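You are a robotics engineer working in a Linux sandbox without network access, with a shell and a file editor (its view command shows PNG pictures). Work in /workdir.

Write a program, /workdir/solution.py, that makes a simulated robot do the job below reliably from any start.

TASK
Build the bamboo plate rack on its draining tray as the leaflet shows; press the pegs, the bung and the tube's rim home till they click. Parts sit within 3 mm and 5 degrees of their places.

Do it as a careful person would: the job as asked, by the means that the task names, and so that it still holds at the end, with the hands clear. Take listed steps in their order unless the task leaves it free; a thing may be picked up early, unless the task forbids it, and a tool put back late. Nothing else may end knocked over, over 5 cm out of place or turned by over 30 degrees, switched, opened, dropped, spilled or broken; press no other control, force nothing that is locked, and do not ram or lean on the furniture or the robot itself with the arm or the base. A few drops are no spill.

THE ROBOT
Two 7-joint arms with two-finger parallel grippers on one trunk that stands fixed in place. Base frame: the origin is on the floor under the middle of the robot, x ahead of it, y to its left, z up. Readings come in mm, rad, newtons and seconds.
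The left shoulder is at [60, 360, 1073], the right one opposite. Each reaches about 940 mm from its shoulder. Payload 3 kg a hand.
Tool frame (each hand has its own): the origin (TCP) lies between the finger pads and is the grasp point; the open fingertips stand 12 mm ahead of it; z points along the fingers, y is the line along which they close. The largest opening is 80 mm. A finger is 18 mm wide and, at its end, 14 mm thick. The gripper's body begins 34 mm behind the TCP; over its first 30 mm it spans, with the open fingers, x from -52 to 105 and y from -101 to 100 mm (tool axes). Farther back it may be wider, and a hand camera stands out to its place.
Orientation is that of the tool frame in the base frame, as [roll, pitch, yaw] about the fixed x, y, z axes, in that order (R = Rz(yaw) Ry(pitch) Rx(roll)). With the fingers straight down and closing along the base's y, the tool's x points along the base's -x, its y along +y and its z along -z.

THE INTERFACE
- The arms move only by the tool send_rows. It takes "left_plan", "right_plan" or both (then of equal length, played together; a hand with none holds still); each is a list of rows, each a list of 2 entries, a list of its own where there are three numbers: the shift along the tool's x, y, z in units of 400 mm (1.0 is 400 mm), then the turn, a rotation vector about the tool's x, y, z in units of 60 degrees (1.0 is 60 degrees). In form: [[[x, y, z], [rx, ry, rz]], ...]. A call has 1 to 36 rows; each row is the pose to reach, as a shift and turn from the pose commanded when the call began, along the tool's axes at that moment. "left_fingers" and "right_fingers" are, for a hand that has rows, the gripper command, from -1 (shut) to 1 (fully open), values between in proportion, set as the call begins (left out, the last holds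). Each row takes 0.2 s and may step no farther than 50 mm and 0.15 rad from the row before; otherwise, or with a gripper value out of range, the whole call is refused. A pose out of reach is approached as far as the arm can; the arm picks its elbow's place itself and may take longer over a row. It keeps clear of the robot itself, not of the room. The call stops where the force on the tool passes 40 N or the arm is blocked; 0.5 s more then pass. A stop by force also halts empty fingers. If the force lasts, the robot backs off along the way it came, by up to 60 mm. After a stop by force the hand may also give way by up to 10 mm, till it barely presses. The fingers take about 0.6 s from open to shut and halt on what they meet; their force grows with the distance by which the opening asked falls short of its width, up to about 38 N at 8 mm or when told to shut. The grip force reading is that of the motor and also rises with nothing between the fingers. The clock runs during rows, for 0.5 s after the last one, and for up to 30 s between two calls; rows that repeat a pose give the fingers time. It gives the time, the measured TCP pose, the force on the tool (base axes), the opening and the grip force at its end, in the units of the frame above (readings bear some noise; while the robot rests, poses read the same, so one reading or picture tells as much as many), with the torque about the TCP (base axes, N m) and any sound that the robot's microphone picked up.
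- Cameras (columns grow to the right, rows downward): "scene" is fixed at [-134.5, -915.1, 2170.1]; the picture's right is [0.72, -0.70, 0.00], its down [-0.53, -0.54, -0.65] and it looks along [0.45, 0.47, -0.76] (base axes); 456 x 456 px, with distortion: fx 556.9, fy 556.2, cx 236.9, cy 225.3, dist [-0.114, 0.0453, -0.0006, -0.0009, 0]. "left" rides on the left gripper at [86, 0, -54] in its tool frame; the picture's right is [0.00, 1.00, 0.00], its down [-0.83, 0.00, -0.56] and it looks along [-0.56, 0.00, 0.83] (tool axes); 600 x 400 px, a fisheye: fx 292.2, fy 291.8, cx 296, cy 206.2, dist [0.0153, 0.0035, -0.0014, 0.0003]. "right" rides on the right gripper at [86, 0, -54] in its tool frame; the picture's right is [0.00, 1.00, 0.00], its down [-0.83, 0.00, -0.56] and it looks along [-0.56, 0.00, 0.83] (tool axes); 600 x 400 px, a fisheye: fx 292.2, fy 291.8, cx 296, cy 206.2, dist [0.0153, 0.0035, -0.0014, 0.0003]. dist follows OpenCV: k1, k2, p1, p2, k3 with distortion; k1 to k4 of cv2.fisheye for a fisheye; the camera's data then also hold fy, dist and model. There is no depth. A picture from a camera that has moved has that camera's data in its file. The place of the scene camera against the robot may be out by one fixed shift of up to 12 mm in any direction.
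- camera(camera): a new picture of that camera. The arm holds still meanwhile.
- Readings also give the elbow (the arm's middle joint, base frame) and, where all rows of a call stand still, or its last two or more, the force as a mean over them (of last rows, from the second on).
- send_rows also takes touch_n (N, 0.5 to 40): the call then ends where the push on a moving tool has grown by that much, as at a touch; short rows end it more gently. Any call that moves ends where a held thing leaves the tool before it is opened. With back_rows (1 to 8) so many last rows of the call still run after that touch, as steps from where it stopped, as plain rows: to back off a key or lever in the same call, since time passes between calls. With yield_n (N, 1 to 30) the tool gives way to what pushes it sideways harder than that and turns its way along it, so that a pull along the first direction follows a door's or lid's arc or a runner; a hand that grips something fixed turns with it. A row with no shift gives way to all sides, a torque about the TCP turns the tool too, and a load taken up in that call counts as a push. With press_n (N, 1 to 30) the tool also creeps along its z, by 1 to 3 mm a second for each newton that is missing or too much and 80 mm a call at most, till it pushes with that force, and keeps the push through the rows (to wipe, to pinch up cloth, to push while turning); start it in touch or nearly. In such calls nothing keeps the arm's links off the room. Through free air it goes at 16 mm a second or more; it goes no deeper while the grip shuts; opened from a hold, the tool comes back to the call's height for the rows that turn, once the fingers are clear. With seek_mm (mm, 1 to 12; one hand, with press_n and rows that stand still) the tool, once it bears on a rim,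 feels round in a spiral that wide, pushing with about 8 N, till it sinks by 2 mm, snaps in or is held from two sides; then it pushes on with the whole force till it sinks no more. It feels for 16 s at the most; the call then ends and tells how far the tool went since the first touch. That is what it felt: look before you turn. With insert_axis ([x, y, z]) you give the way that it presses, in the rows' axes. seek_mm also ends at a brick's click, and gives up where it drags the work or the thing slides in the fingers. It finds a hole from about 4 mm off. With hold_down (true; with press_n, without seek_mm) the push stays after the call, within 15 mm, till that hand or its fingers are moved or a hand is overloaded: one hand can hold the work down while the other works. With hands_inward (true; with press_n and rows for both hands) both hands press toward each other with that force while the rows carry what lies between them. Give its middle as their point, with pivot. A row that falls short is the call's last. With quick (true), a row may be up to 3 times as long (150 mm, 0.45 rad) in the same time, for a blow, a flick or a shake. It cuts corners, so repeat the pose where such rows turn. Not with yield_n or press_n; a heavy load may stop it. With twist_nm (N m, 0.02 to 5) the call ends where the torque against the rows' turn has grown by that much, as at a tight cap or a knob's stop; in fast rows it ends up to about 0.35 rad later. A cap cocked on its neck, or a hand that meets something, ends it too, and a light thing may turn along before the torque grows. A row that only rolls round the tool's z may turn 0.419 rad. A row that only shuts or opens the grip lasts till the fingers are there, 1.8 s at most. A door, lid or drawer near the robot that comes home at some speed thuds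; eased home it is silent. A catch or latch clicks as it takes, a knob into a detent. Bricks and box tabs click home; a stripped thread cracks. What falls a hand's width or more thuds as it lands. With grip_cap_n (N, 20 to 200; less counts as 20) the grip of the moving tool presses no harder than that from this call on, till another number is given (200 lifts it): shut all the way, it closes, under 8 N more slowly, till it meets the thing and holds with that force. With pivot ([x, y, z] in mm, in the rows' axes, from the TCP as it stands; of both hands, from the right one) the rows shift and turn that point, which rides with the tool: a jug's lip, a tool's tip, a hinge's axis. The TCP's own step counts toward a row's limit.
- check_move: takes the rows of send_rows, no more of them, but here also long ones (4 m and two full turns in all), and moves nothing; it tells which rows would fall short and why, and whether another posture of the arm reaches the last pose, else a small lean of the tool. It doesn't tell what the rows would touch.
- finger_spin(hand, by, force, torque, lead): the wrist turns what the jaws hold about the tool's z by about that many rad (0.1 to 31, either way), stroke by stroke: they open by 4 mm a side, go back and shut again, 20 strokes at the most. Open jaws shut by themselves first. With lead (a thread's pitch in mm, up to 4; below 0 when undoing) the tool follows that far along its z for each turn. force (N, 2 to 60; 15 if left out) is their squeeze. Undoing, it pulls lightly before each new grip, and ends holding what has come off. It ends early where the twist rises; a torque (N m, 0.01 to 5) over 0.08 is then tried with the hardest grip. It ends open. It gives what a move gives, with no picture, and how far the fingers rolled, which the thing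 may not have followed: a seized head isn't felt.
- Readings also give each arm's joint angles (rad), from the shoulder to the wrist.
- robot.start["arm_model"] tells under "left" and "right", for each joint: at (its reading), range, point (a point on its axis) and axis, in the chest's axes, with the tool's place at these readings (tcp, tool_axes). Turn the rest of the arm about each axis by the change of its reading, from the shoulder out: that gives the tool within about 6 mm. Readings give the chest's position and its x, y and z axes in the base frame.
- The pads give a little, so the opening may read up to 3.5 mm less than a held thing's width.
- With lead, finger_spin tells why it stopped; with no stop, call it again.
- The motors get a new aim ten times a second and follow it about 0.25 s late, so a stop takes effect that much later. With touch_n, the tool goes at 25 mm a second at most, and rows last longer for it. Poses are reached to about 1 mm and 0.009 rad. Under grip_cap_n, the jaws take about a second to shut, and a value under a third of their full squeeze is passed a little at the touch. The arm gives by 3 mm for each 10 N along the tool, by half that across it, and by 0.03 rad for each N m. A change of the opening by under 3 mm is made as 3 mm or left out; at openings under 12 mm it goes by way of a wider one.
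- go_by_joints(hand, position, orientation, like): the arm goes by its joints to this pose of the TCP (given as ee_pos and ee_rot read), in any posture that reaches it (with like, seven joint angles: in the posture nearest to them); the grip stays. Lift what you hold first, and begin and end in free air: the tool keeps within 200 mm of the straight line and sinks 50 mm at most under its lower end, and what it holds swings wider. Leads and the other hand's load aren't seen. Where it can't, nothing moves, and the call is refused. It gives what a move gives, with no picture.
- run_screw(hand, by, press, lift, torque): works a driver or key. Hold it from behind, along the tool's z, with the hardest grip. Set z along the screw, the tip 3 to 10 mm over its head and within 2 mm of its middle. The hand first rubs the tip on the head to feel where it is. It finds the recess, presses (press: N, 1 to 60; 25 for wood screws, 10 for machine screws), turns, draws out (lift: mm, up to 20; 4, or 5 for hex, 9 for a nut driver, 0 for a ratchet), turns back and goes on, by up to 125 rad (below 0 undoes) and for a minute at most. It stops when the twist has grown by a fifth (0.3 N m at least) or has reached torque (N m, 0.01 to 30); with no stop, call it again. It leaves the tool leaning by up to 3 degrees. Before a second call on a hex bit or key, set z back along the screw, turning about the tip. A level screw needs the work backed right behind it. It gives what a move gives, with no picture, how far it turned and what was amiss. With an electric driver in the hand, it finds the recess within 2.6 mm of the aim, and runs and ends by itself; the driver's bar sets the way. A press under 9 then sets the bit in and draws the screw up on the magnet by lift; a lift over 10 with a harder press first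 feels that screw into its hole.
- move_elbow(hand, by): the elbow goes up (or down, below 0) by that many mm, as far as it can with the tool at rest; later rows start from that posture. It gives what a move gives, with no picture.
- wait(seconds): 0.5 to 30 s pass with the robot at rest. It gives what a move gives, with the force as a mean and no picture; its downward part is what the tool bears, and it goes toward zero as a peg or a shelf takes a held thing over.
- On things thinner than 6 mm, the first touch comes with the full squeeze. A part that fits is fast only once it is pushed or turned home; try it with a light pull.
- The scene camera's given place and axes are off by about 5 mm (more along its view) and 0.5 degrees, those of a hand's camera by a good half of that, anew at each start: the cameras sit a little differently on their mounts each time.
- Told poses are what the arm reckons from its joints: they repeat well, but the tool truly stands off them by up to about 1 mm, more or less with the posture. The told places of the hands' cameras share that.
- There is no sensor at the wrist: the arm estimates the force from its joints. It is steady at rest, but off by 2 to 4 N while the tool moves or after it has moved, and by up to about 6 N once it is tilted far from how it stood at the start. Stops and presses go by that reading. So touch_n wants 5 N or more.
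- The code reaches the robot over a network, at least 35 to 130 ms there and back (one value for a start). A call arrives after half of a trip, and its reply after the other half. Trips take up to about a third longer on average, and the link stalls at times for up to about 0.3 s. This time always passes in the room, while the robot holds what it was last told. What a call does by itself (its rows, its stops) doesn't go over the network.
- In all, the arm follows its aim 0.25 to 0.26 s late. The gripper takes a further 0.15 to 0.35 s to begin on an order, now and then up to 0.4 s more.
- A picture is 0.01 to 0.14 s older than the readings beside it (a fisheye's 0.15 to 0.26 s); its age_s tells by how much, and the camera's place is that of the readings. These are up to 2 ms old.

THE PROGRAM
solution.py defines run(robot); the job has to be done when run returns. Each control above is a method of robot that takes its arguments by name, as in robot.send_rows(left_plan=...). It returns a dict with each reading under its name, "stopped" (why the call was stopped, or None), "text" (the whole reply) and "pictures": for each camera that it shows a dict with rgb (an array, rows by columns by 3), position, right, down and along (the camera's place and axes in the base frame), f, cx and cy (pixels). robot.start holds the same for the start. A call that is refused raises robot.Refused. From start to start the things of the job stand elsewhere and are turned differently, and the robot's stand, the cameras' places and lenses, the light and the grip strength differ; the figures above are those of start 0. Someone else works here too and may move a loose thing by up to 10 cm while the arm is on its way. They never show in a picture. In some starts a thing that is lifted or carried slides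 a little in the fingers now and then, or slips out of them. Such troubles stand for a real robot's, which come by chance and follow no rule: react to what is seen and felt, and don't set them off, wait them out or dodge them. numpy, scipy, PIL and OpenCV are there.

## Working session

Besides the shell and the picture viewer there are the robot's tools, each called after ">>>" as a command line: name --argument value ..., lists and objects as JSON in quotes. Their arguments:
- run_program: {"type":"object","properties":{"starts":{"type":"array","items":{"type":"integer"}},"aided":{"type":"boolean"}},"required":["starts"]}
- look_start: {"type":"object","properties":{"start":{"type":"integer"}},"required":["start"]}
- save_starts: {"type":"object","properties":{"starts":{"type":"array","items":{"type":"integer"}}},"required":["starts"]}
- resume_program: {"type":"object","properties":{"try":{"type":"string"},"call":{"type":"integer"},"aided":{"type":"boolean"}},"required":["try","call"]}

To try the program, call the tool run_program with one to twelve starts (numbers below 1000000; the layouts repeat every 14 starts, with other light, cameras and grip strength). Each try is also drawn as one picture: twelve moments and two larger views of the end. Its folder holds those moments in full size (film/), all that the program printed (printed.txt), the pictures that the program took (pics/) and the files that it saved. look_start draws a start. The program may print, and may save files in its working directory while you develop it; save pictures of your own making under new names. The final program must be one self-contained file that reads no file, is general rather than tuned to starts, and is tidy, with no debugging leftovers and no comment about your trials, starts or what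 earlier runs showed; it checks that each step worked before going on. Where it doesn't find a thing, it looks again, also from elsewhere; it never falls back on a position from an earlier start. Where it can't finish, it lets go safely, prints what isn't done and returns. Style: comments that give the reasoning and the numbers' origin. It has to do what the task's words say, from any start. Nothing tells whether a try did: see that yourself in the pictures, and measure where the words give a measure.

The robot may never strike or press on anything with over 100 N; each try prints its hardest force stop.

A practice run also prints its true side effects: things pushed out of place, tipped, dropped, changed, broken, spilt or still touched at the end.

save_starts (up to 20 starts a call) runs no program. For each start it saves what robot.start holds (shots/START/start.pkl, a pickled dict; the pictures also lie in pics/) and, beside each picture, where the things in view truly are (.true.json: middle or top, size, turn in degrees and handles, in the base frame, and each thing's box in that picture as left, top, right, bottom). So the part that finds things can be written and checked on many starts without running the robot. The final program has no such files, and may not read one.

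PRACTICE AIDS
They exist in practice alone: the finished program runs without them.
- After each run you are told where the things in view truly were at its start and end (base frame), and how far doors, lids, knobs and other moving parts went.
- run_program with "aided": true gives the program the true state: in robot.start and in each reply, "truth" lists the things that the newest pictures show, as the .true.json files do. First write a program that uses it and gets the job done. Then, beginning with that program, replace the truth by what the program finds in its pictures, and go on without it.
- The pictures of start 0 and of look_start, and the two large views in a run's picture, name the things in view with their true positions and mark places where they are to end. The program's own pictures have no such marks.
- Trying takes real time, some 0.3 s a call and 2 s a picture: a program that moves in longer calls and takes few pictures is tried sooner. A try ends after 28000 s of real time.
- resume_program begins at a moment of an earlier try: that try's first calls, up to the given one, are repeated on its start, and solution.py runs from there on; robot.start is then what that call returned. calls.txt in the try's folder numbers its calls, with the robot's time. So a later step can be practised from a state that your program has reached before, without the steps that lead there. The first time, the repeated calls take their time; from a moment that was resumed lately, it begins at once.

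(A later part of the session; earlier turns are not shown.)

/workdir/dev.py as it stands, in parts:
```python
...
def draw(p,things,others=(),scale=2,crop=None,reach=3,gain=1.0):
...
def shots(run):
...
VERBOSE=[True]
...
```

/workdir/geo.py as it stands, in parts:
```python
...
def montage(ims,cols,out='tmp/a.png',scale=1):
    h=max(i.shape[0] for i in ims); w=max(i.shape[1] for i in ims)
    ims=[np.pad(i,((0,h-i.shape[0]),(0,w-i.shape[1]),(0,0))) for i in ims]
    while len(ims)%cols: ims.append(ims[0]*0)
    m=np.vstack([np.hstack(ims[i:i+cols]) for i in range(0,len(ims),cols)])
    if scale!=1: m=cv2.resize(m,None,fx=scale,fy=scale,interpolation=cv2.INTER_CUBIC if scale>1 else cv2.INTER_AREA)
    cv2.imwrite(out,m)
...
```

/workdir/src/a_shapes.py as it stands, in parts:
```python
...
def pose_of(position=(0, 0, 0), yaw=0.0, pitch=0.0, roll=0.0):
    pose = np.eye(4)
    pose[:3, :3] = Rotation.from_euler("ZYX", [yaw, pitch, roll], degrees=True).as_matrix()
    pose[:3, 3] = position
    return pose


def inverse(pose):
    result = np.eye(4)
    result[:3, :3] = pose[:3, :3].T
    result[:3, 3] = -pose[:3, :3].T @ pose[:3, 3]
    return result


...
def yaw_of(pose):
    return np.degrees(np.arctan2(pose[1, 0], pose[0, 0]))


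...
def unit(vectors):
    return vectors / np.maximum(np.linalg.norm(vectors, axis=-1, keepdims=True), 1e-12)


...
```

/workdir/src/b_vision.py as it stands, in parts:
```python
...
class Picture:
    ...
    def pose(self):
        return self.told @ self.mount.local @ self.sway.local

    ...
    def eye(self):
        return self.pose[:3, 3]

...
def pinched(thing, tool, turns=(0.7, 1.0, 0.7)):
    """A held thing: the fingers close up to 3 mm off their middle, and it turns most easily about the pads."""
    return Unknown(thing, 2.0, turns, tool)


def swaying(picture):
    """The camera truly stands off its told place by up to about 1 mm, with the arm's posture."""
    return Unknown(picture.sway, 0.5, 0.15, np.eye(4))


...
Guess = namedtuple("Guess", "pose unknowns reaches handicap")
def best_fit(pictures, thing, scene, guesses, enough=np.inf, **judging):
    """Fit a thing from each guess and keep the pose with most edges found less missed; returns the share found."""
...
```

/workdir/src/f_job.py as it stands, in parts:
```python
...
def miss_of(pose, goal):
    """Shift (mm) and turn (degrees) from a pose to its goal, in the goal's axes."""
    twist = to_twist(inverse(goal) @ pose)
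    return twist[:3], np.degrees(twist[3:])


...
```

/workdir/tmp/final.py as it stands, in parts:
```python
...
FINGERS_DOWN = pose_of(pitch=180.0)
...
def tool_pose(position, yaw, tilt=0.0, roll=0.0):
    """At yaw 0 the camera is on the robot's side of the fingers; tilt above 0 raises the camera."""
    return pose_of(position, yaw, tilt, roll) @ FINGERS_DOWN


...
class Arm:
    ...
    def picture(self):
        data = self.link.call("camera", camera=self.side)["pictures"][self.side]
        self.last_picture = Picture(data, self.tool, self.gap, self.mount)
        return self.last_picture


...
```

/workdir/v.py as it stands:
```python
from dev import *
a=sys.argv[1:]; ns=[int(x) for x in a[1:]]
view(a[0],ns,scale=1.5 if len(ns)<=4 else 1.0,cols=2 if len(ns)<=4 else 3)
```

```bash
cd /workdir && ./lg 047_start72 200 | grep -v "view\|fits\|  #\|^ #" | awk '/plan bung/{f=1} /plan foot/{f=0} f' | cut -c1-170; grep -h "send" runs/047_start7[1-5]/log.txt | awk '{for(i=1;i<=NF;i++) if($i ~ /^q3=/){q=substr($i,4); if (q<0) q=-q; if (q>0.6) print $1,$4,$i}}' | head -20
```

```text
plan bung right 0.11 [135.01 27. 0. ] [119.01 27. 0. ] [0. 0. 24.28] [707.22 -189.45 753.01] [-0. -0. 1.] True
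refit bung True ([-0.61 0.2 0. ] [0. 0. 0.]) pic32
TROUBLE the tube is not where it was
refit bung True ([0.15 1.02 -0. ] [-0. 0. -0.]) pic41
 trace tube 0.97 [639.53 -462.11 792.66] [-0.01 0.01 1. ]
 votes ()
found tube ((tube True)) [638.78 -462.09 792.5 ] [-0. -0. 1.] pic41
plan bung right 0.04 [-29.99 0. -0. ] [59.01 0. 0. ] [0. 0. 21.5] [707.21 -189.43 753.01] [-0. 0. 1.] True
refit bung True ([-0.1 2.72 -0. ] [-0. -0. -0.]) pic46
gripped 19.80 ([-0.18 -0.12 -1.5 ] [-0.21 -0.11 -0.11])
refit tray True ([-2.77 -0.93 -0. ] [-0. 0. -0.01]) pic51
held bung 0.38 ([0.88 0.8 1.03] [-0. -0.08 -0. ]) pic51
sight bung ([2.92 1.06 0.07] [-0.09 0.09 -0. ]) ([-0.15 -0.11 -0. ] [0. -0. 0.01]) (0.66 33.17) (0.92 146.61) pic51
sight bung ([-0.41 -0.17 -0.01] [0. -0.04 -0. ]) ([1.24 0.15 -0. ] [-0. 0. -0.]) (0.69 34.12) (0.89 121.91) pic54
tap bung 9.59 [0. 0.] [0.93 0.58]
tap bung 9.31 [-0.55 0.51] [-0.32 0.57]
tap bung 6.89 [0.09 -1.06] [0.03 -1.12]
tap bung 9.17 [0.79 1.03] [1.03 1.11]
tap bung 8.99 [-1.48 -0.26] [-1.67 -0.12]
tap bung 7.99 [1.41 -0.9 ] [1.33 -0.72]
refit tray True ([-0.36 0.62 -0. ] [-0. 0. 0.14]) pic69
held bung 0.64 ([1.92 1.55 0.77] [0.02 -0.08 -0. ]) pic69
sight bung ([0.3 0.07 0. ] [-0.02 0.01 -0. ]) ([-0.01 -0.02 -0. ] [0. -0. -0.]) (0.61 35.90) (0.93 194.15) pic69
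sight bung ([0.56 -0.41 0.03] [-0.01 -0.03 -0. ]) ([0.95 0.15 -0. ] [-0. -0. -0.02]) (0.66 35.61) (0.88 123.06) pic72
tap bung 9.53 [0. 0.] [1.43 0.44]
tap bung 9.21 [-0.55 0.51] [-0.36 0.13]
tap bung 8.43 [0.09 -1.06] [0.41 -0.77]
tap bung 9.71 [0.79 1.03] [1.5 1.11]
tap bung 7.53 [-1.48 -0.26] [-0.83 -0.8 ]
tap bung 7.71 [1.41 -0.9 ] [1.95 -1.48]
tap bung 9.21 [-0.48 1.77] [-0.2 1.81]
tap bung 8.92 [-0.92 -1.76] [-0.99 -2. ]
refit tray True ([0.27 1.08 0. ] [0. -0. 0.27]) pic91
held bung 0.62 ([1.92 1.17 1.11] [0.02 -0.08 -0. ]) pic91
sight bung ([0.2 0.14 -0. ] [0. 0.03 -0. ]) ([-0.02 0.02 0. ] [-0. 0. -0.]) (0.64 34.38) (0.91 150.97) pic91
sight bung ([0.69 -0.92 0.05] [0.03 -0.03 -0. ]) ([0.81 0.26 -0. ] [-0. -0. -0.05]) (0.73 30.03) (0.85 125.24) pic94
tap bung 7.04 [0. 0.] [0.12 -0.94]
tap bung 7.65 [-0.55 0.51] [-0.13 -0.27]
tap bung 7.85 [0.09 -1.06] [0.23 -1.92]
tap bung 9.25 [0.79 1.03] [1.27 1.03]
tap bung 6.75 [-1.48 -0.26] [-0.77 -0.76]
tap bung 9.45 [1.41 -0.9 ] [1.73 -1.08]
tap bung 9.35 [-0.48 1.77] [-0.17 2.24]
tap bung 2.85 [-0.92 -1.76] [-0.96 -2.26]
pressed bung 15 2.65 0
pressed bung 24 0.75 1
#36 r q3=-0.90
#38 r q3=-1.87
#40 r q3=-0.81
#17 r q3=0.70
#18 r q3=0.84
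#20 r q3=0.62
#22 r q3=0.60
#24 r q3=0.68
#130 l q3=-0.62
#140 l q3=-0.66
#141 l q3=-0.64
#142 l q3=-0.63
#143 l q3=-0.66
#151 l q3=-0.81
#218 r q3=0.61
#220 r q3=0.61
#239 r q3=0.62
#241 r q3=0.62
#250 r q3=0.61
#16 l q3=-0.62
```

```bash
cd /workdir && grep -n -i "bung\|DRAIN" src/a_shapes.py src/e_plan.py | cut -c1-200; cat > tmp/t_taps.py <<'E'
import glob,re,numpy as np,sys,collections
kind=sys.argv[1]
cnt=[];pts=[]
for f in sorted(glob.glob('runs/0[34][0-9]*/log.txt')):
    if int(f[5:8])<36: continue
    seq=[];tot=0
    def flush():
        global seq
        if seq and seq[-1][0]<4.5:
            for h,p in seq[:-1]: pts.append((np.linalg.norm(p-seq[-1][1]),h))
        seq=[]
    for l in open(f):
        w=re.sub(r'[\[\]]',' ',l).split()
        if not w: continue
        if w[0]=='tap' and w[1]==kind:
            seq.append((float(w[2]),np.array([float(w[5]),float(w[6])])));tot+=1
        elif w[0] in('held','plan'):
            flush()
            if w[0]=='plan' and tot: cnt.append((tot,f[5:16]));tot=0
print(sorted(collections.Counter(c for c,_ in cnt).items()))
print([c for c in cnt if c[0]>6])
pts=np.array(pts)
for lo in np.arange(0,5,.5):
    s=pts[(pts[:,0]>=lo)&(pts[:,0]<lo+.5),1]
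    if len(s): print(lo,len(s),np.percentile(s,[10,50,90]).round(1))
E
python3 tmp/t_taps.py bung; python3 tmp/t_taps.py foot | head -2;  python3 tmp/t_taps.py rail | head -2; python3 tmp/t_taps.py rim | head -2; python3 tmp/t_taps.py tube | head -2; python3 tmp/t_taps.py sieve | head -2
```

```text
src/a_shapes.py:1:"""Builds the bamboo plate rack on its draining tray, in the order of the leaflet.
src/a_shapes.py:182:BUNG_STEM, BUNG_HEIGHT = 8.0, 20.0
src/a_shapes.py:189:SEATS = {"bung": [pose_of((*BOSS_AT, BOSS_TOP - BUNG_STEM))],
src/a_shapes.py:236:    "bung": Shape([cylinder(5.6, (0, BUNG_STEM), ORANGE, ORANGE),
src/a_shapes.py:237:                   cylinder(10.5, (BUNG_STEM, BUNG_HEIGHT), ORANGE, ORANGE)], step=1.5),
src/e_plan.py:15:    "bung": Grip(21.0, 17.0, 9.5, 15, BUNG_STEM, 4.5),
src/e_plan.py:251:        # A small, low part rights itself from a lean; the bung, which tips soonest, from 24 degrees.
src/e_plan.py:403:               for kind in ("bung", "foot", "rail", "sieve") for seat in SEATS[kind])
[(1, 26), (2, 8), (3, 2), (4, 1), (5, 5), (7, 1), (8, 1), (9, 1), (22, 1)]
[(7, '045_start64'), (8, '045_start67'), (22, '047_start72'), (9, '047_start80')]
0.0 4 [7.4 8.1 8.1]
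0.5 16 [7.2 7.6 8.6]
1.0 7 [6.6 7.  7.9]
1.5 9 [6.7 7.2 8. ]
2.0 4 [7.3 7.9 8.4]
2.5 1 [9.4 9.4 9.4]
3.0 1 [8.2 8.2 8.2]
3.5 1 [9.2 9.2 9.2]
4.5 1 [9.4 9.4 9.4]
[(1, 79), (2, 10), (3, 2), (4, 5), (5, 1), (6, 2), (7, 2), (8, 1), (13, 1), (14, 1), (21, 1)]
[(14, '036_start32'), (7, '039_start44'), (13, '040_start58'), (7, '045_start64'), (8, '045_start67'), (21, '047_start77')]
[(1, 88), (2, 2)]
[]
[(1, 6), (2, 1)]
[]
[(1, 43), (2, 1)]
[]
[(1, 38), (2, 2), (3, 3)]
[]
```

```bash
cd /workdir && sed -n 168,262p src/a_shapes.py; ./py v.py 047_start72 51 54 91 94
```

```text
TABLE_Z = 740.0

# The tray's x runs toward the end with the socket; the socket lies on its +y side.
TRAY_HALF = (165.0, 95.0)
TRAY_FLOOR, TRAY_WALL = 3.5, 12.0
FOOT_XS, BRACKET_TOP = (-134.0, 58.0), 9.0
RAIL_X, RAIL_YS = -38.0, (38.0, -38.0)
SOCKET_AT, SOCKET_TOP = (122.0, 34.0), 22.5
BOSS_AT, BOSS_TOP = (122.0, -52.0), 11.0
FOOT_NOTCH_FLOOR, FOOT_HEIGHT = 16.0, 24.0
RAIL_NOTCH, RAIL_HEIGHT = 6.0, 22.0
HOLE_XS = (-72.0, -36.0, 0.0, 36.0, 72.0)
TENON, PEG_HEIGHT = 11.5, 79.5
BUNG_STEM, BUNG_HEIGHT = 8.0, 20.0
SIEVE_HEIGHT, TUBE_HEIGHT = 9.0, 105.0
RIM_SKIRT, RIM_HEIGHT = 9.0, 12.0
HOLDER_HEIGHT, PEG_IN_HOLDER = 15.0, 4.0  # the second is the height of a peg's lower end
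HOLDER_HOLES = [(x, y) for x in (-88.0, -44.0, 0.0, 44.0, 88.0) for y in (-22.0, 22.0)]

# Where the leaflet puts the parts: pegs on their rail, the rim on the tube, all others on the tray.
SEATS = {"bung": [pose_of((*BOSS_AT, BOSS_TOP - BUNG_STEM))],
         "foot": [pose_of((x, 0, TRAY_FLOOR), 90) for x in FOOT_XS],
         "rail": [pose_of((RAIL_X, y, TRAY_FLOOR + FOOT_NOTCH_FLOOR - RAIL_NOTCH)) for y in RAIL_YS],
         "peg": [pose_of((x, 0, RAIL_HEIGHT - TENON)) for x in HOLE_XS],
         "sieve": [pose_of((*SOCKET_AT, TRAY_FLOOR))],
         "tube": [pose_of((*SOCKET_AT, TRAY_FLOOR + SIEVE_HEIGHT))],
         "rim": [pose_of((0, 0, TUBE_HEIGHT - RIM_SKIRT))]}


def hole_at(at, radius, z):
    return cylinder(radius, (z, z + 0.02), HOLE, HOLE, at)


def tray_shape():
    (x, y), corner, wall = TRAY_HALF, 12.0, 3.0
    high = (0, TRAY_WALL)
    solids = [box(both(x - wall), both(y - wall), (0, TRAY_FLOOR), WHITE, WHITE),
              cylinder(31, (0, SOCKET_TOP), WHITE_TOP, WHITE, SOCKET_AT, bore=27.6),
              cylinder(10.7, (0, BOSS_TOP), WHITE_TOP, WHITE, BOSS_AT), hole_at(BOSS_AT, 6.15, BOSS_TOP)]
    for sign in (-1, 1):
        solids.append(box(both(x - corner), (sign * y, sign * (y - wall)), high, WHITE_TOP, WHITE))
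        solids.append(box((sign * x, sign * (x - wall)), both(y - corner), high, WHITE_TOP, WHITE))
        for other in (-1, 1):
            solids.append(cylinder(corner, high, UNKNOWN, UNKNOWN, (sign * (x - corner), other * (y - corner))))
        for at in FOOT_XS:
            for xs, ys in (((-13.6, -10.8), (55, 78)), ((10.8, 13.6), (55, 78)), (both(13.6), (75.7, 78.7))):
                solids.append(box(at + np.array(xs), sign * np.array(ys), (0, BRACKET_TOP), WHITE_TOP, WHITE))
    return Shape(solids, step=4.0)


def leaflet_shape():
    """A 450 mm wide card that leans back by 42 degrees, as steps that enclose it; its x points back."""
    return Shape([box((0.9 * z - 3, 200), both(228), (z, z + 20)) for z in range(0, 220, 20)], step=20.0)


SHAPES = {
    "tray": tray_shape(),
    "leaflet": leaflet_shape(),
    "foot": Shape([box(both(75), both(10), (0, FOOT_NOTCH_FLOOR), WOOD_TOP, WOOD)]
                  + [box(xs, both(10), (FOOT_NOTCH_FLOOR, FOOT_HEIGHT), WOOD_TOP, WOOD)
                     for xs in ((-75, -49.8), both(26.2), (49.8, 75))], step=2.5),
    "rail": Shape([box(both(113), both(11), (RAIL_NOTCH, RAIL_HEIGHT), WOOD_TOP, WOOD)]
                  + [box(xs, both(11), (0, RAIL_NOTCH), WOOD_TOP, WOOD)
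                     for xs in ((-113, -107), both(85), (107, 113))]
                  + [hole_at((x, 0), 4.86, RAIL_HEIGHT) for x in HOLE_XS]),
    "peg": Shape([cylinder(4.5, (0, TENON), WOOD, WOOD), cylinder(6.5, (TENON, PEG_HEIGHT - 3), WOOD, WOOD),
                  cylinder(5.0, (PEG_HEIGHT - 3, PEG_HEIGHT - 1), WOOD_TOP, WOOD_TOP)], step=2.0),
    "bung": Shape([cylinder(5.6, (0, BUNG_STEM), ORANGE, ORANGE),
                   cylinder(10.5, (BUNG_STEM, BUNG_HEIGHT), ORANGE, ORANGE)], step=1.5),
    "sieve": Shape([cylinder(27, (0, SIEVE_HEIGHT), STEEL_TOP, STEEL)], step=2.0),
    "tube": Shape([cylinder(27, (0, TUBE_HEIGHT), WOOD_TOP, WOOD, bore=23.5)], step=2.5),
    "rim": Shape([cylinder(29.8, (RIM_SKIRT, RIM_HEIGHT), WHITE_TOP, WHITE, bore=23),
                  cylinder(29.8, (0, RIM_SKIRT), WHITE, WHITE, bore=27.4),
                  box(both(23), both(1.6), (RIM_SKIRT, RIM_HEIGHT), WHITE_TOP, WHITE)], step=2.0),
    "holder": Shape([box(both(106), both(38), (0, HOLDER_HEIGHT), BROWN_TOP, BROWN)]
                    + [hole_at(at, 5.0, HOLDER_HEIGHT) for at in HOLDER_HOLES]),
}


BARS = ("foot", "rail")
# The parts look the same from both ends, or from all sides, so it is only this axis and its roll that matter.
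AXES = {kind: np.eye(3)[0 if kind in BARS else 2] for kind in SHAPES}


class Thing:
    """A shape at a pose. One that is held, or sits in another thing, rides along with that parent."""

    def __init__(self, kind, pose, shape=None, parent=None):
        self.kind, self.shape, self.parent = kind, shape or SHAPES[kind], parent
        self.pose = pose

    @property
    def base(self):
        return np.eye(4) if self.parent is None else self.parent.pose
```

View /workdir/tmp/a.png

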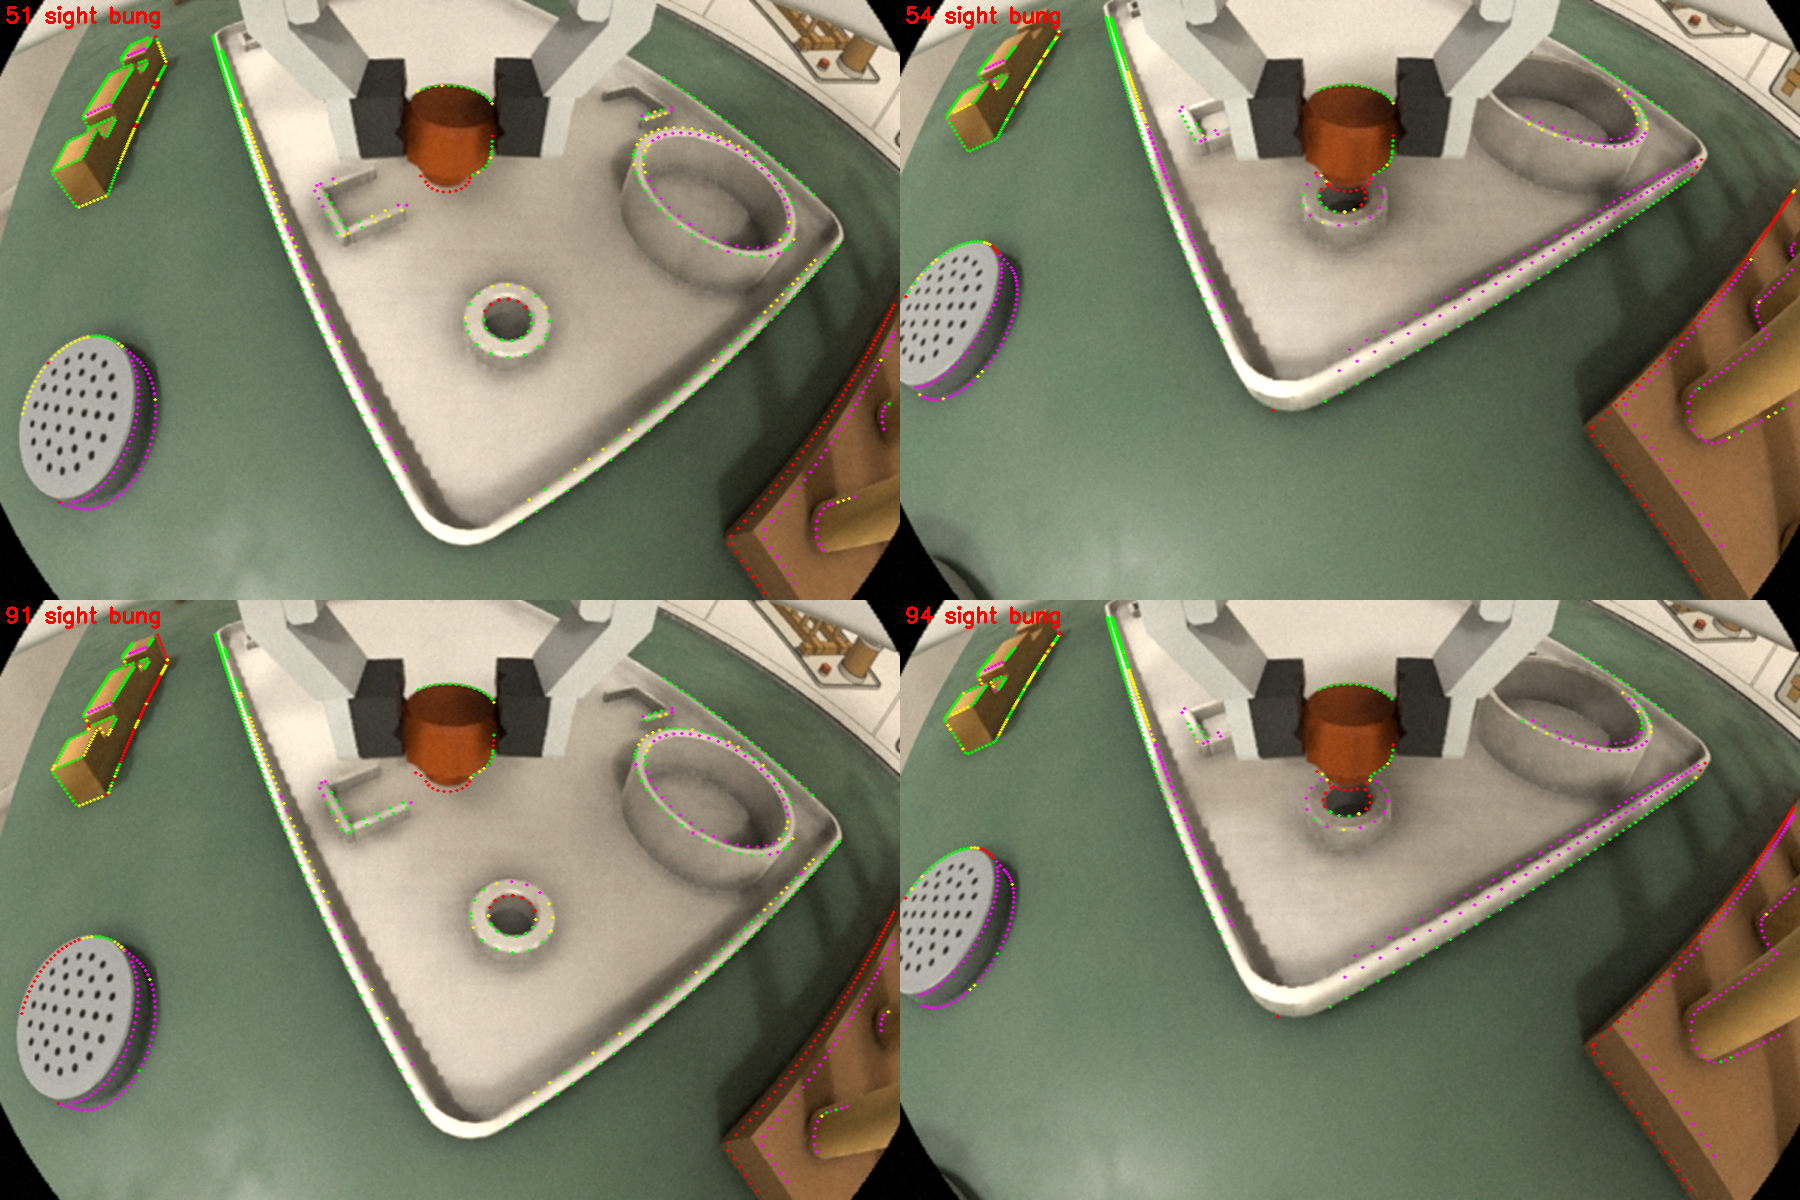

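```bash
cd /workdir && cat dev.py | head -80; cat tmp/t_a.py; sed -n 286,312p src/f_job.py; grep -n "def pinched" -A14 src/b_vision.py;  grep -n "def best_fit" -A32 src/*.py | cut -d- -f3- | cut -c1-160
```

```text
import glob,os,json,sys
exec(''.join(open(f).read() for f in sorted(glob.glob('/workdir/src/*.py'))))
import geo
from geo import montage
np.set_printoptions(precision=2,suppress=True,linewidth=170)
MOUNTS={'left':Mount(),'right':Mount()}
CAM=np.eye(4); CAM[:3,:3]=Rotation.from_matrix(np.array([[0,1,0],[-.8272,0,-.5619],[-.5619,0,.8272]]).T).as_matrix(); CAM[:3,3]=[86,0,-54]
def pic(png,gap=80):
    d=geo.load(png); side='left' if 'left' in png else 'right'
    p=Picture(d,np.eye(4),gap,MOUNTS[side]); p.tool=p.told@inverse(CAM); p.hand.pose=p.tool; p.name=png; return p
def draw(p,things,others=(),scale=2,crop=None,reach=3,gain=1.0):
    im=cv2.resize(np.clip(p.rgb[:,:,::-1]*gain,0,255).astype(np.uint8),None,fx=scale,fy=scale,interpolation=cv2.INTER_CUBIC); allp=[]
    for t in things:
        e=find_edges(p,expected_edges(p,t,[o for o in list(things)+list(others) if o is not t]),reach)
        for q,n,o,f,pl in zip(e['pixels'],e['normals'],e['offset'],e['found'],e['plain']):
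            c=(0,255,0) if f and abs(o)<0.7 else (0,255,255) if f and abs(o)<1.3 else (0,0,255) if pl else (255,0,255)
            x=(q+.5)*scale-.5; cv2.circle(im,(int(x[0]*16),int(x[1]*16)),int(16*max(1,scale/3)),c,-1,cv2.LINE_AA,4); allp.append(x)
    if crop and allp:
        a=np.array(allp); lo=np.maximum(a.min(0)-crop,0).astype(int); hi=(a.max(0)+crop).astype(int); im=im[lo[1]:hi[1],lo[0]:hi[0]]
    return np.ascontiguousarray(im[::-1,::-1])
def show(t): return '%s %s yaw %.2f lean %.2f'%(t.kind,t.pose[:3,3],yaw_of(t.pose),lean_of(t.pose))
def fitdims(ps,make,x0,others=(),pose=None,prior=2.0,iters=4,reach=3):
    """least squares over free shape numbers; make(x) -> Thing with the same sample layout"""
    x=np.array(x0,float)
    for it in range(iters):
        t=make(x); rows=[];res=[];W=[]
        for p in ps:
            e=find_edges(p,expected_edges(p,t,list(others)),reach if it else reach+2); f=e['found']
            if not f.any(): continue
            eye=apply(inverse(t.pose),p.eye); P0,_=t.shape.edges_from(eye)
            from scipy.spatial import cKDTree
            J=[]
            for k in range(len(x)):
                y=x.copy(); y[k]+=1e-3; t2=make(y); P1,_=t2.shape.edges_from(apply(inverse(t2.pose),p.eye))
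                idx=cKDTree(P1).query(e['points'][f])[1]
                d=(p.project(apply(t2.pose,P1[idx]))-e['pixels'][f])/1e-3
                J.append(np.sum(d*e['normals'][f],1))
            J=np.array(J).T; ok=np.abs(J).max(1)<30
            rows.append(J[ok]); res.append(e['offset'][f][ok]); W.append(e['weight'][f][ok])
        J=np.vstack(rows); r=np.concatenate(res); w=np.concatenate(W); dx=np.zeros(len(x))
        for sc in (2,1,0.7,0.7):
            ww=w/(1+((r-J@dx)/sc)**2)**2
            A=J.T@(J*ww[:,None])+np.eye(len(x))/prior**2
            dx=np.linalg.solve(A,J.T@(ww*r)+(np.array(x0)-x)/prior**2)
        x+=dx
    return x,np.sqrt(np.diag(np.linalg.inv(A)))*0.5
import pickle
def shots(run):
    out=[]
    files=sorted(glob.glob(f'/workdir/runs/{run}*/shots.pkl')); folder=os.path.dirname(files[0])
    cams=[int(l.split()[0]) for l in open(folder+'/calls.txt') if l.strip().endswith('camera')]
    pngs=sorted([f for f in glob.glob(folder+'/pics/*.png') if '/000_' not in f],key=lambda f:int(os.path.basename(f).split('_')[0]))
    names=dict(zip(cams[::-1],pngs[::-1]))
    for s in pickle.load(open(files[0],'rb')):
        f=names[s['number']]
        m=Mount(); m.local=s['mount']; p=Picture(geo.load(f),s['tool'],s['gap'],m); p.sway.local=s['sway']; p.name=f
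        scene=[Thing(k,pose) for k,pose,_ in s['scene']]
        for t,(k,pose,par) in zip(scene,s['scene']):
            t.held=isinstance(par,str)
            if isinstance(par,int): t.attach(scene[par])
        p.scene=scene; p.what=s['what']; p.kind=s['kind']; p.number=s['number']; out.append(p)
    return out
def view(run,numbers,scale=1.5,cols=2,gain=1.3):
    ps={p.number:p for p in shots(run)}; ims=[]
    for n in numbers:
        p=ps[n]; im=draw(p,[t for t in p.scene if t.kind!='leaflet'],scale=scale,gain=gain)
        cv2.putText(im,f'{n} {p.what} {p.kind}',(5,22),0,0.7,(0,0,255),2); ims.append(im)
    montage(ims,cols)
class FakeLink:
    def __init__(s):
        st=pickle.load(open('/workdir/shots/0/start.pkl','rb'))
        class R: start=st
        s.robot=R; s.reply=dict(st)
def fake_arms():
    l=FakeLink(); return [Arm(l,'left'),Arm(l,'right')]
def scene_of(run,index=-1):
    s=pickle.load(open(sorted(glob.glob(f'/workdir/runs/{run}*/shots.pkl'))[0],'rb'))[index]
    scene=[Thing(k,pose) for k,pose,_ in s['scene']]
    for t,(k,pose,par) in zip(scene,s['scene']):
        if isinstance(par,int): t.attach(scene[par])
from dev import *
import types
ims=[]; VERBOSE[0]=False
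for a in sys.argv[1:]:
    run,n,slid=a.split(':'); p=[p for p in shots(run) if p.number==int(n) and p.what=='held'][0]
    part=[t for t in p.scene if t.held][0]; p.sway.local=np.eye(4)
    hold=inverse(part.pose)@p.tool; tilt=round(np.degrees(np.arccos(-hold[2,2]))/7)*7; tilt={21:20,28:27,35:34}.get(tilt,tilt)
    hold=tool_pose((0,0,50+tip_depth(tilt)+float(slid)),yaw_of(hold@FINGERS_DOWN),tilt)
    job=types.SimpleNamespace(load=part,scene=p.scene,hold=hold,slid=float(slid))
    Job.refit_load(job,p); print(a,tilt,miss_of(part.pose,p.tool@inverse(hold)),agreement([p],part,p.scene)[0].round(2),end=' ')
    u=[swaying(p), Unknown(part,(2,2,0.3),1.0,pose_of(part.pose[:3,3])),lying_flat(p.scene[0],1,.5)]; fit([p],u,p.scene,(8,4,3,2.5)); print(agreement([p],part,p.scene)[0].round(2))
    im=draw(p,[part],p.scene,scale=2.4,gain=1.3)[130:560,540:890].copy()
    cv2.putText(im,f'{run[9:]} {n}',(5,22),0,0.7,(0,0,255),2); ims.append(im)
montage(ims,4)
                _, pose = Trace(pictures, thing.kind, self.all_but(thing), self.table, AREA).take_best()
                centre = apply(pose, thing.shape.middle)
            elif search(pictures, thing, self.scene, self.table):
                centre = thing.middle

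    def refit_load(self, picture):
        """Fit the held part, which may have slid down in the fingers and swung about the pads as it did."""
        part, tool = self.load, picture.tool
        # Small parts show too little of that: a guess would fit by chance. A peg's slide is felt instead.
        large, slid = part.kind in BARS + ("tube", "rim"), abs(self.slid) > 1.8
        slides = (0, 5, 10, 15) if large else (0,)
        swings = (0, -6, 6, -12, 12) if large or (part.kind == "peg" and slid) else (0,)
        # With less than 15 mm of it left between the pads, a peg may lean toward either of them as well.
        dangles = part.kind == "peg" and self.slid > 15
        leans = (0, -4, 4, -8, 8) if dangles else (0,)
        play = 2.0 if dangles else 0.7, 2.0 if part.kind in BARS or slid else 1.0, 0.7
        guesses = [Guess(raised(tool @ pose_of(pitch=swing, roll=lean) @ inverse(self.hold), -slide),
                         lambda: [pinched(part, tool, play), swaying(picture)], (8, 4, 3),
                         0.04 * np.count_nonzero([slide, swing, lean]))
                   for slide, swing, lean in itertools.product(slides, swings, leans)]
        share = best_fit([picture], part, self.scene, guesses, enough=0.8 if part.kind in BARS else np.inf)
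        note("held", part.kind, share, miss_of(part.pose, guesses[0].pose), picture)
        if share < 0.5:  # a guess can fit that well by chance
            part.pose = guesses[0].pose

    def sight(self, picture, seat):
        """Fit the held part and its seat in one picture, so that the camera's errors cancel."""
203:def pinched(thing, tool, turns=(0.7, 1.0, 0.7)):
204-    """A held thing: the fingers close up to 3 mm off their middle, and it turns most easily about the pads."""
205-    return Unknown(thing, 2.0, turns, tool)
206-
207-
208-def swaying(picture):
209-    """The camera truly stands off its told place by up to about 1 mm, with the arm's posture."""
210-    return Unknown(picture.sway, 0.5, 0.15, np.eye(4))
211-
212-
213-SHARED = 0.25  # neighbouring edge points share their errors, so four count as one
214-
215-
216-def edge_planes(picture, points, rays, tangents):
217-    """Normals of the planes through the eye and each edge, scaled so that a height over one comes out in pixels."""
src/b_vision.py:292:def best_fit(pictures, thing, scene, guesses, enough=np.inf, **judging):
    """Fit a thing from each guess and keep the pose with most edges found less missed; returns the share found."""
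    fits = []
    for guess in guesses:
        thing.pose = guess.pose
        unknowns = guess.unknowns()
        fit(pictures, unknowns, scene, guess.reaches)
        fits.append((*agreement(pictures, thing, scene, **judging), guess.handicap, thing.pose))
        for unknown in unknowns:
            unknown.undo()
        if fits[-1][0] > enough:
            break
    most = max(total for _, total, _, _ in fits) + 1e-6
    share, total, _, thing.pose = max(fits, key=lambda entry: (entry[0] - 0.4) * entry[1] / most - entry[2])
    note("   fits", thing.kind, [entry[:2] for entry in fits])
    return share if total > 4 else 0.0
```

```bash
cd /workdir && cat > tmp/t_c.py <<'E'
from dev import *
ims=[]; VERBOSE[0]=False
for run in sys.argv[1:]:
    p=[p for p in shots(run) if p.what=='sight' and p.kind=='bung'][0]
    part=[t for t in p.scene if t.held][0]
    im=draw(p,[part],p.scene,scale=5,gain=1.2)[230:730,1270:1720].copy()
    cv2.putText(im,f'{run[9:]}',(5,22),0,0.7,(0,0,255),2); ims.append(im)
montage(ims,4)
E
./py tmp/t_c.py 047_start72 047_start80 045_start67 045_start64 047_start74 047_start75 047_start78 047_start79
```

```text
(no output)
```

View /workdir/tmp/a.png

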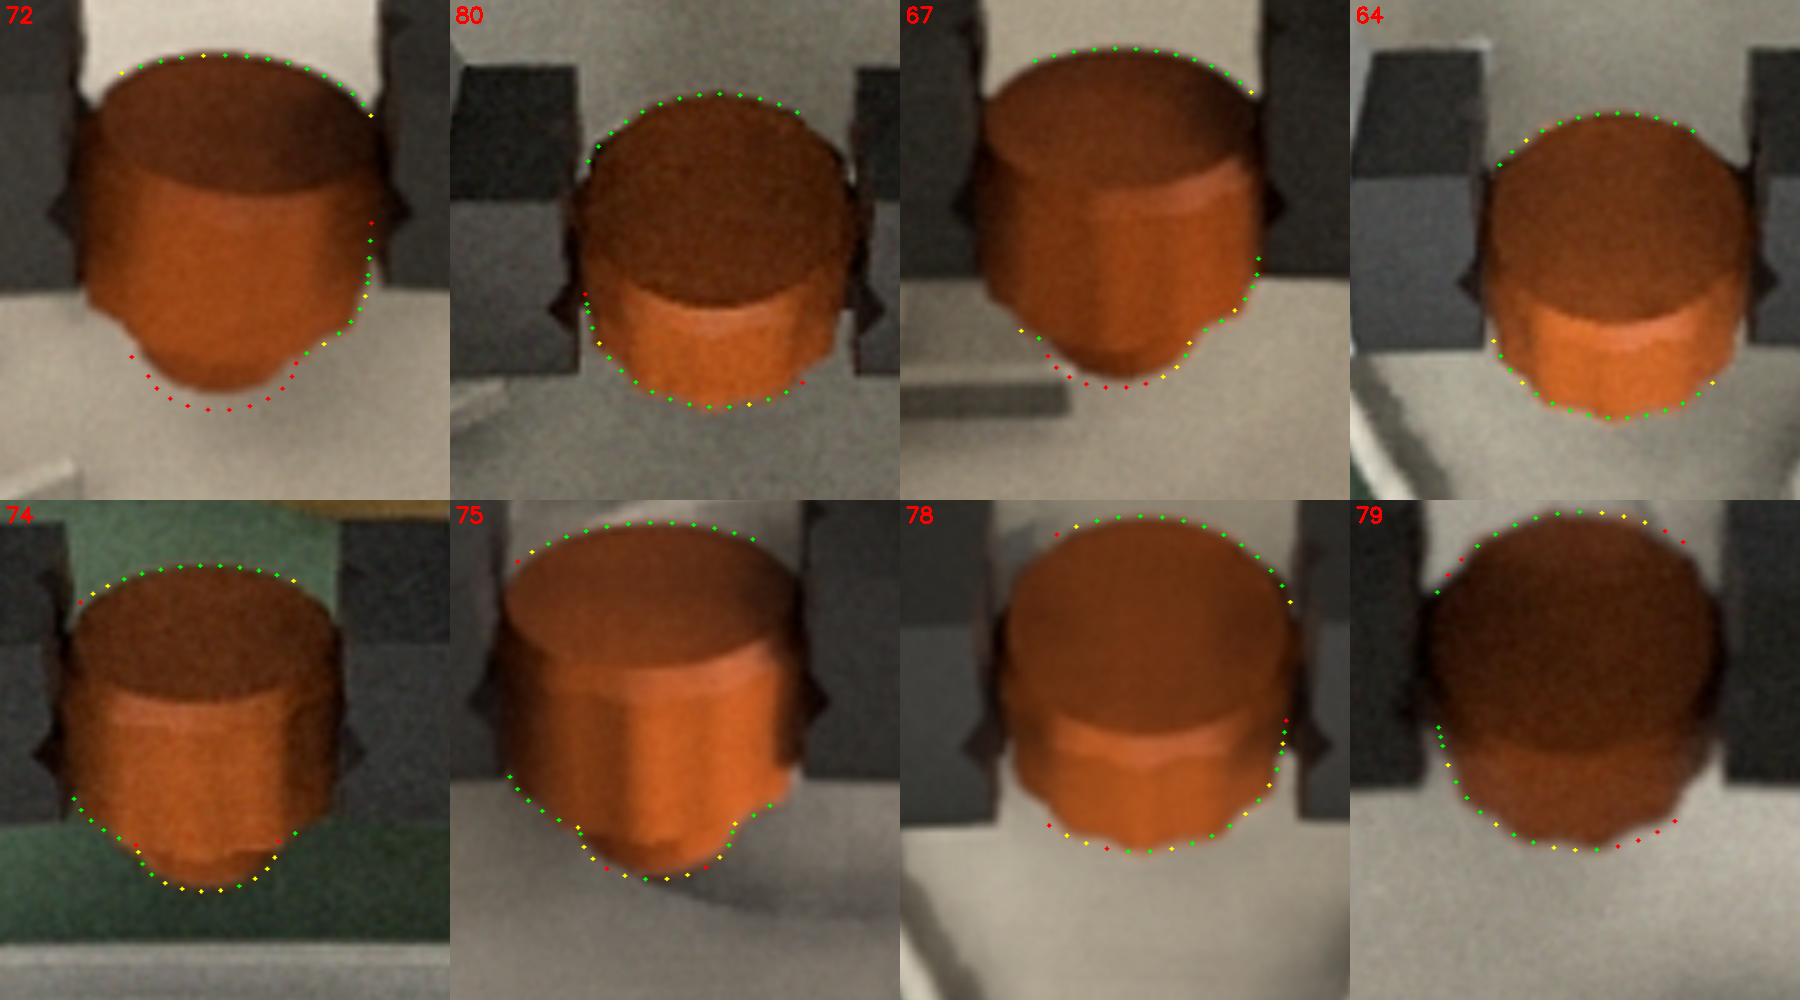

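```bash
cd /workdir && cat > tmp/t_d.py <<'E'
from dev import *
import types,re
VERBOSE[0]=False
def refit(part,hold,picture,scene,swings,sig):
    tool=picture.tool
    guesses=[Guess(tool@pose_of(pitch=s)@inverse(hold),lambda:[pinched(part,tool,(0.7,sig,0.7)),swaying(picture)],(8,4,3),0.04*(s!=0)) for s in swings]
    share=best_fit([picture],part,scene,guesses)
    return share,miss_of(part.pose,guesses[0].pose)
for f in sorted(glob.glob('runs/0[34][0-9]*/log.txt')):
    if int(f[5:8])<39 or 'call' in f: continue
    run=f.split('/')[1]; L=open(f).read().splitlines()
    try: i=[k for k,l in enumerate(L) if l.startswith('sight bung')][0]
    except IndexError: continue
    plan=[l for l in L[:i] if l.startswith('plan bung')]
    if not plan: continue
    w=re.sub(r'[\[\]]',' ',plan[-1]).split(); tilt=float(w[5]); z=float(w[12])
    taps=[]
    for l in L[i:]:
        if l.startswith('plan') or (l.startswith('held') and taps): break
        if l.startswith('tap bung'): taps.append([float(x) for x in re.sub(r'[\[\]]',' ',l).split()[2:]])
    if not taps: continue
    p=[p for p in shots(run) if p.what=='sight' and p.kind=='bung'][0]
    part=[t for t in p.scene if t.held][0]; p.sway.local=np.eye(4)
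    h=inverse(part.pose)@p.tool; hold=tool_pose((0,0,z),yaw_of(h@FINGERS_DOWN),tilt)
    ax=unit(p.tool[:3,0]*[1,1,0])[:2]; ay=p.tool[:2,1]; used=part.pose[:2,3].copy()
    s0,_=refit(part,hold,p,p.scene,(0,),1.0)
    s1,m=refit(part,hold,p,p.scene,(0,-6,6,-12,12),2.0); d=part.pose[:2,3]-used
    o=np.array(taps[-1][3:5])
    print(run[9:],'tilt',int(tilt),'n',len(taps),'h%.1f'%taps[-1][0],'went x %.1f y %.1f'%(o@ax,o@ay),'| %.2f %.2f swing %.1f'%(s0,s1,np.linalg.norm(m[1][:2])),'pred x %.1f y %.1f'%(-d@ax,-d@ay))
E
./py tmp/t_d.py
```

```text
41 tilt 0 n 5 h2.6 went x 0.3 y 0.2 | 0.76 0.97 swing 6.0 pred x 2.1 y 0.4
42 tilt 0 n 2 h2.5 went x -0.3 y 0.8 | 0.73 0.97 swing 6.0 pred x 2.5 y -0.1
43 tilt 20 n 3 h2.9 went x 0.9 y -0.6 | 1.00 1.00 swing 0.1 pred x 0.3 y 0.2
44 tilt 27 n 1 h2.6 went x -0.2 y 0.0 | 0.87 0.94 swing 11.5 pred x 2.2 y 0.5
45 tilt 0 n 1 h1.7 went x -0.6 y 0.2 | 0.53 0.90 swing 6.4 pred x 1.8 y 0.3
47 tilt 0 n 1 h2.6 went x -0.4 y 0.7 | 0.74 0.90 swing 6.1 pred x 1.9 y 0.3
48 tilt 27 n 1 h3.1 went x 0.5 y 0.4 | 0.81 1.00 swing 11.7 pred x 2.7 y -0.5
49 tilt 0 n 2 h2.6 went x 0.6 y 0.4 | 0.70 1.00 swing 6.0 pred x 2.2 y -0.3
50 tilt 20 n 1 h2.5 went x -0.1 y 0.0 | 0.51 0.96 swing 12.5 pred x 3.3 y -0.4
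51 tilt 27 n 1 h2.8 went x 0.6 y -0.3 | 0.86 0.93 swing 6.3 pred x 1.5 y 0.5
52 tilt 20 n 1 h2.4 went x -0.1 y -0.2 | 0.97 0.97 swing 0.2 pred x 0.3 y 0.3
55 tilt 0 n 1 h2.2 went x -0.3 y -0.0 | 0.82 0.85 swing 0.4 pred x 1.2 y 0.7
56 tilt 0 n 1 h1.7 went x -0.4 y 0.3 | 0.79 0.90 swing 6.0 pred x 1.9 y 0.6
57 tilt 20 n 1 h2.5 went x 0.1 y 0.2 | 0.86 1.00 swing 6.3 pred x 1.4 y 0.3
58 tilt 27 n 1 h3.2 went x 0.2 y -0.6 | 0.92 0.92 swing 0.2 pred x -0.1 y 0.2
59 tilt 34 n 1 h2.9 went x 0.2 y -0.5 | 0.81 0.96 swing 6.3 pred x 1.0 y 0.0
60 tilt 0 n 2 h2.8 went x -0.7 y 0.2 | 0.97 0.97 swing 0.4 pred x 0.1 y -0.0
61 tilt 0 n 2 h2.5 went x -0.2 y -0.1 | 0.85 0.97 swing 6.0 pred x 1.6 y -0.0
62 tilt 45 n 2 h2.7 went x -0.8 y 0.1 | 0.96 0.96 swing 0.3 pred x 0.1 y 0.2
63 tilt 0 n 1 h2.2 went x -0.4 y 0.2 | 0.72 0.97 swing 6.1 pred x 2.3 y 0.2
64 tilt 20 n 6 h8.0 went x -0.2 y -1.1 | 1.00 1.00 swing 6.2 pred x -1.6 y -0.1
65 tilt 27 n 1 h3.1 went x 0.4 y 0.9 | 0.83 1.00 swing 11.9 pred x 3.1 y 0.7
66 tilt 20 n 1 h11.4 went x 0.1 y 0.1 | 0.70 1.00 swing 12.0 pred x 3.5 y 0.8
67 tilt 0 n 6 h8.9 went x -1.6 y -0.2 | 0.75 0.97 swing 6.2 pred x 2.5 y 0.5
69 tilt 0 n 5 h2.2 went x 1.6 y -0.4 | 0.65 0.90 swing 6.1 pred x 1.7 y -0.2
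70 tilt 0 n 2 h2.5 went x 0.8 y 0.8 | 1.00 1.00 swing 0.2 pred x 0.4 y -0.0
67 tilt 0 n 2 h2.3 went x 0.6 y 0.5 | 0.92 0.92 swing 0.3 pred x 0.5 y 0.5
70 tilt 0 n 5 h2.4 went x 1.1 y 0.0 | 0.91 0.91 swing 0.1 pred x -0.4 y -0.0
71 tilt 20 n 3 h3.1 went x 0.6 y -0.2 | 0.91 0.97 swing 11.8 pred x 2.5 y 0.5
72 tilt 0 n 6 h8.0 went x -0.1 y -1.5 | 0.62 0.82 swing 12.2 pred x 3.0 y 0.1
73 tilt 0 n 2 h2.1 went x 0.2 y 0.1 | 0.96 1.00 swing 0.2 pred x -0.0 y -0.2
74 tilt 0 n 1 h2.5 went x -0.6 y -0.2 | 0.94 0.94 swing 0.3 pred x -0.4 y -0.2
75 tilt 0 n 1 h2.2 went x -0.5 y -0.1 | 0.79 0.94 swing 6.0 pred x 1.7 y -0.1
76 tilt 27 n 1 h2.5 went x 0.6 y -0.5 | 1.00 1.00 swing 0.2 pred x 0.1 y -0.1
77 tilt 0 n 1 h2.5 went x -0.2 y -0.0 | 0.86 0.93 swing 6.2 pred x 1.8 y -0.3
78 tilt 20 n 1 h3.0 went x 0.0 y -0.0 | 0.86 0.98 swing 6.3 pred x 1.7 y 0.6
79 tilt 27 n 1 h2.7 went x 1.0 y -0.0 | 0.78 0.90 swing 11.4 pred x 2.9 y -0.6
80 tilt 20 n 6 h9.0 went x -0.0 y -2.0 | 1.00 1.00 swing 0.1 pred x 0.0 y -0.3
```

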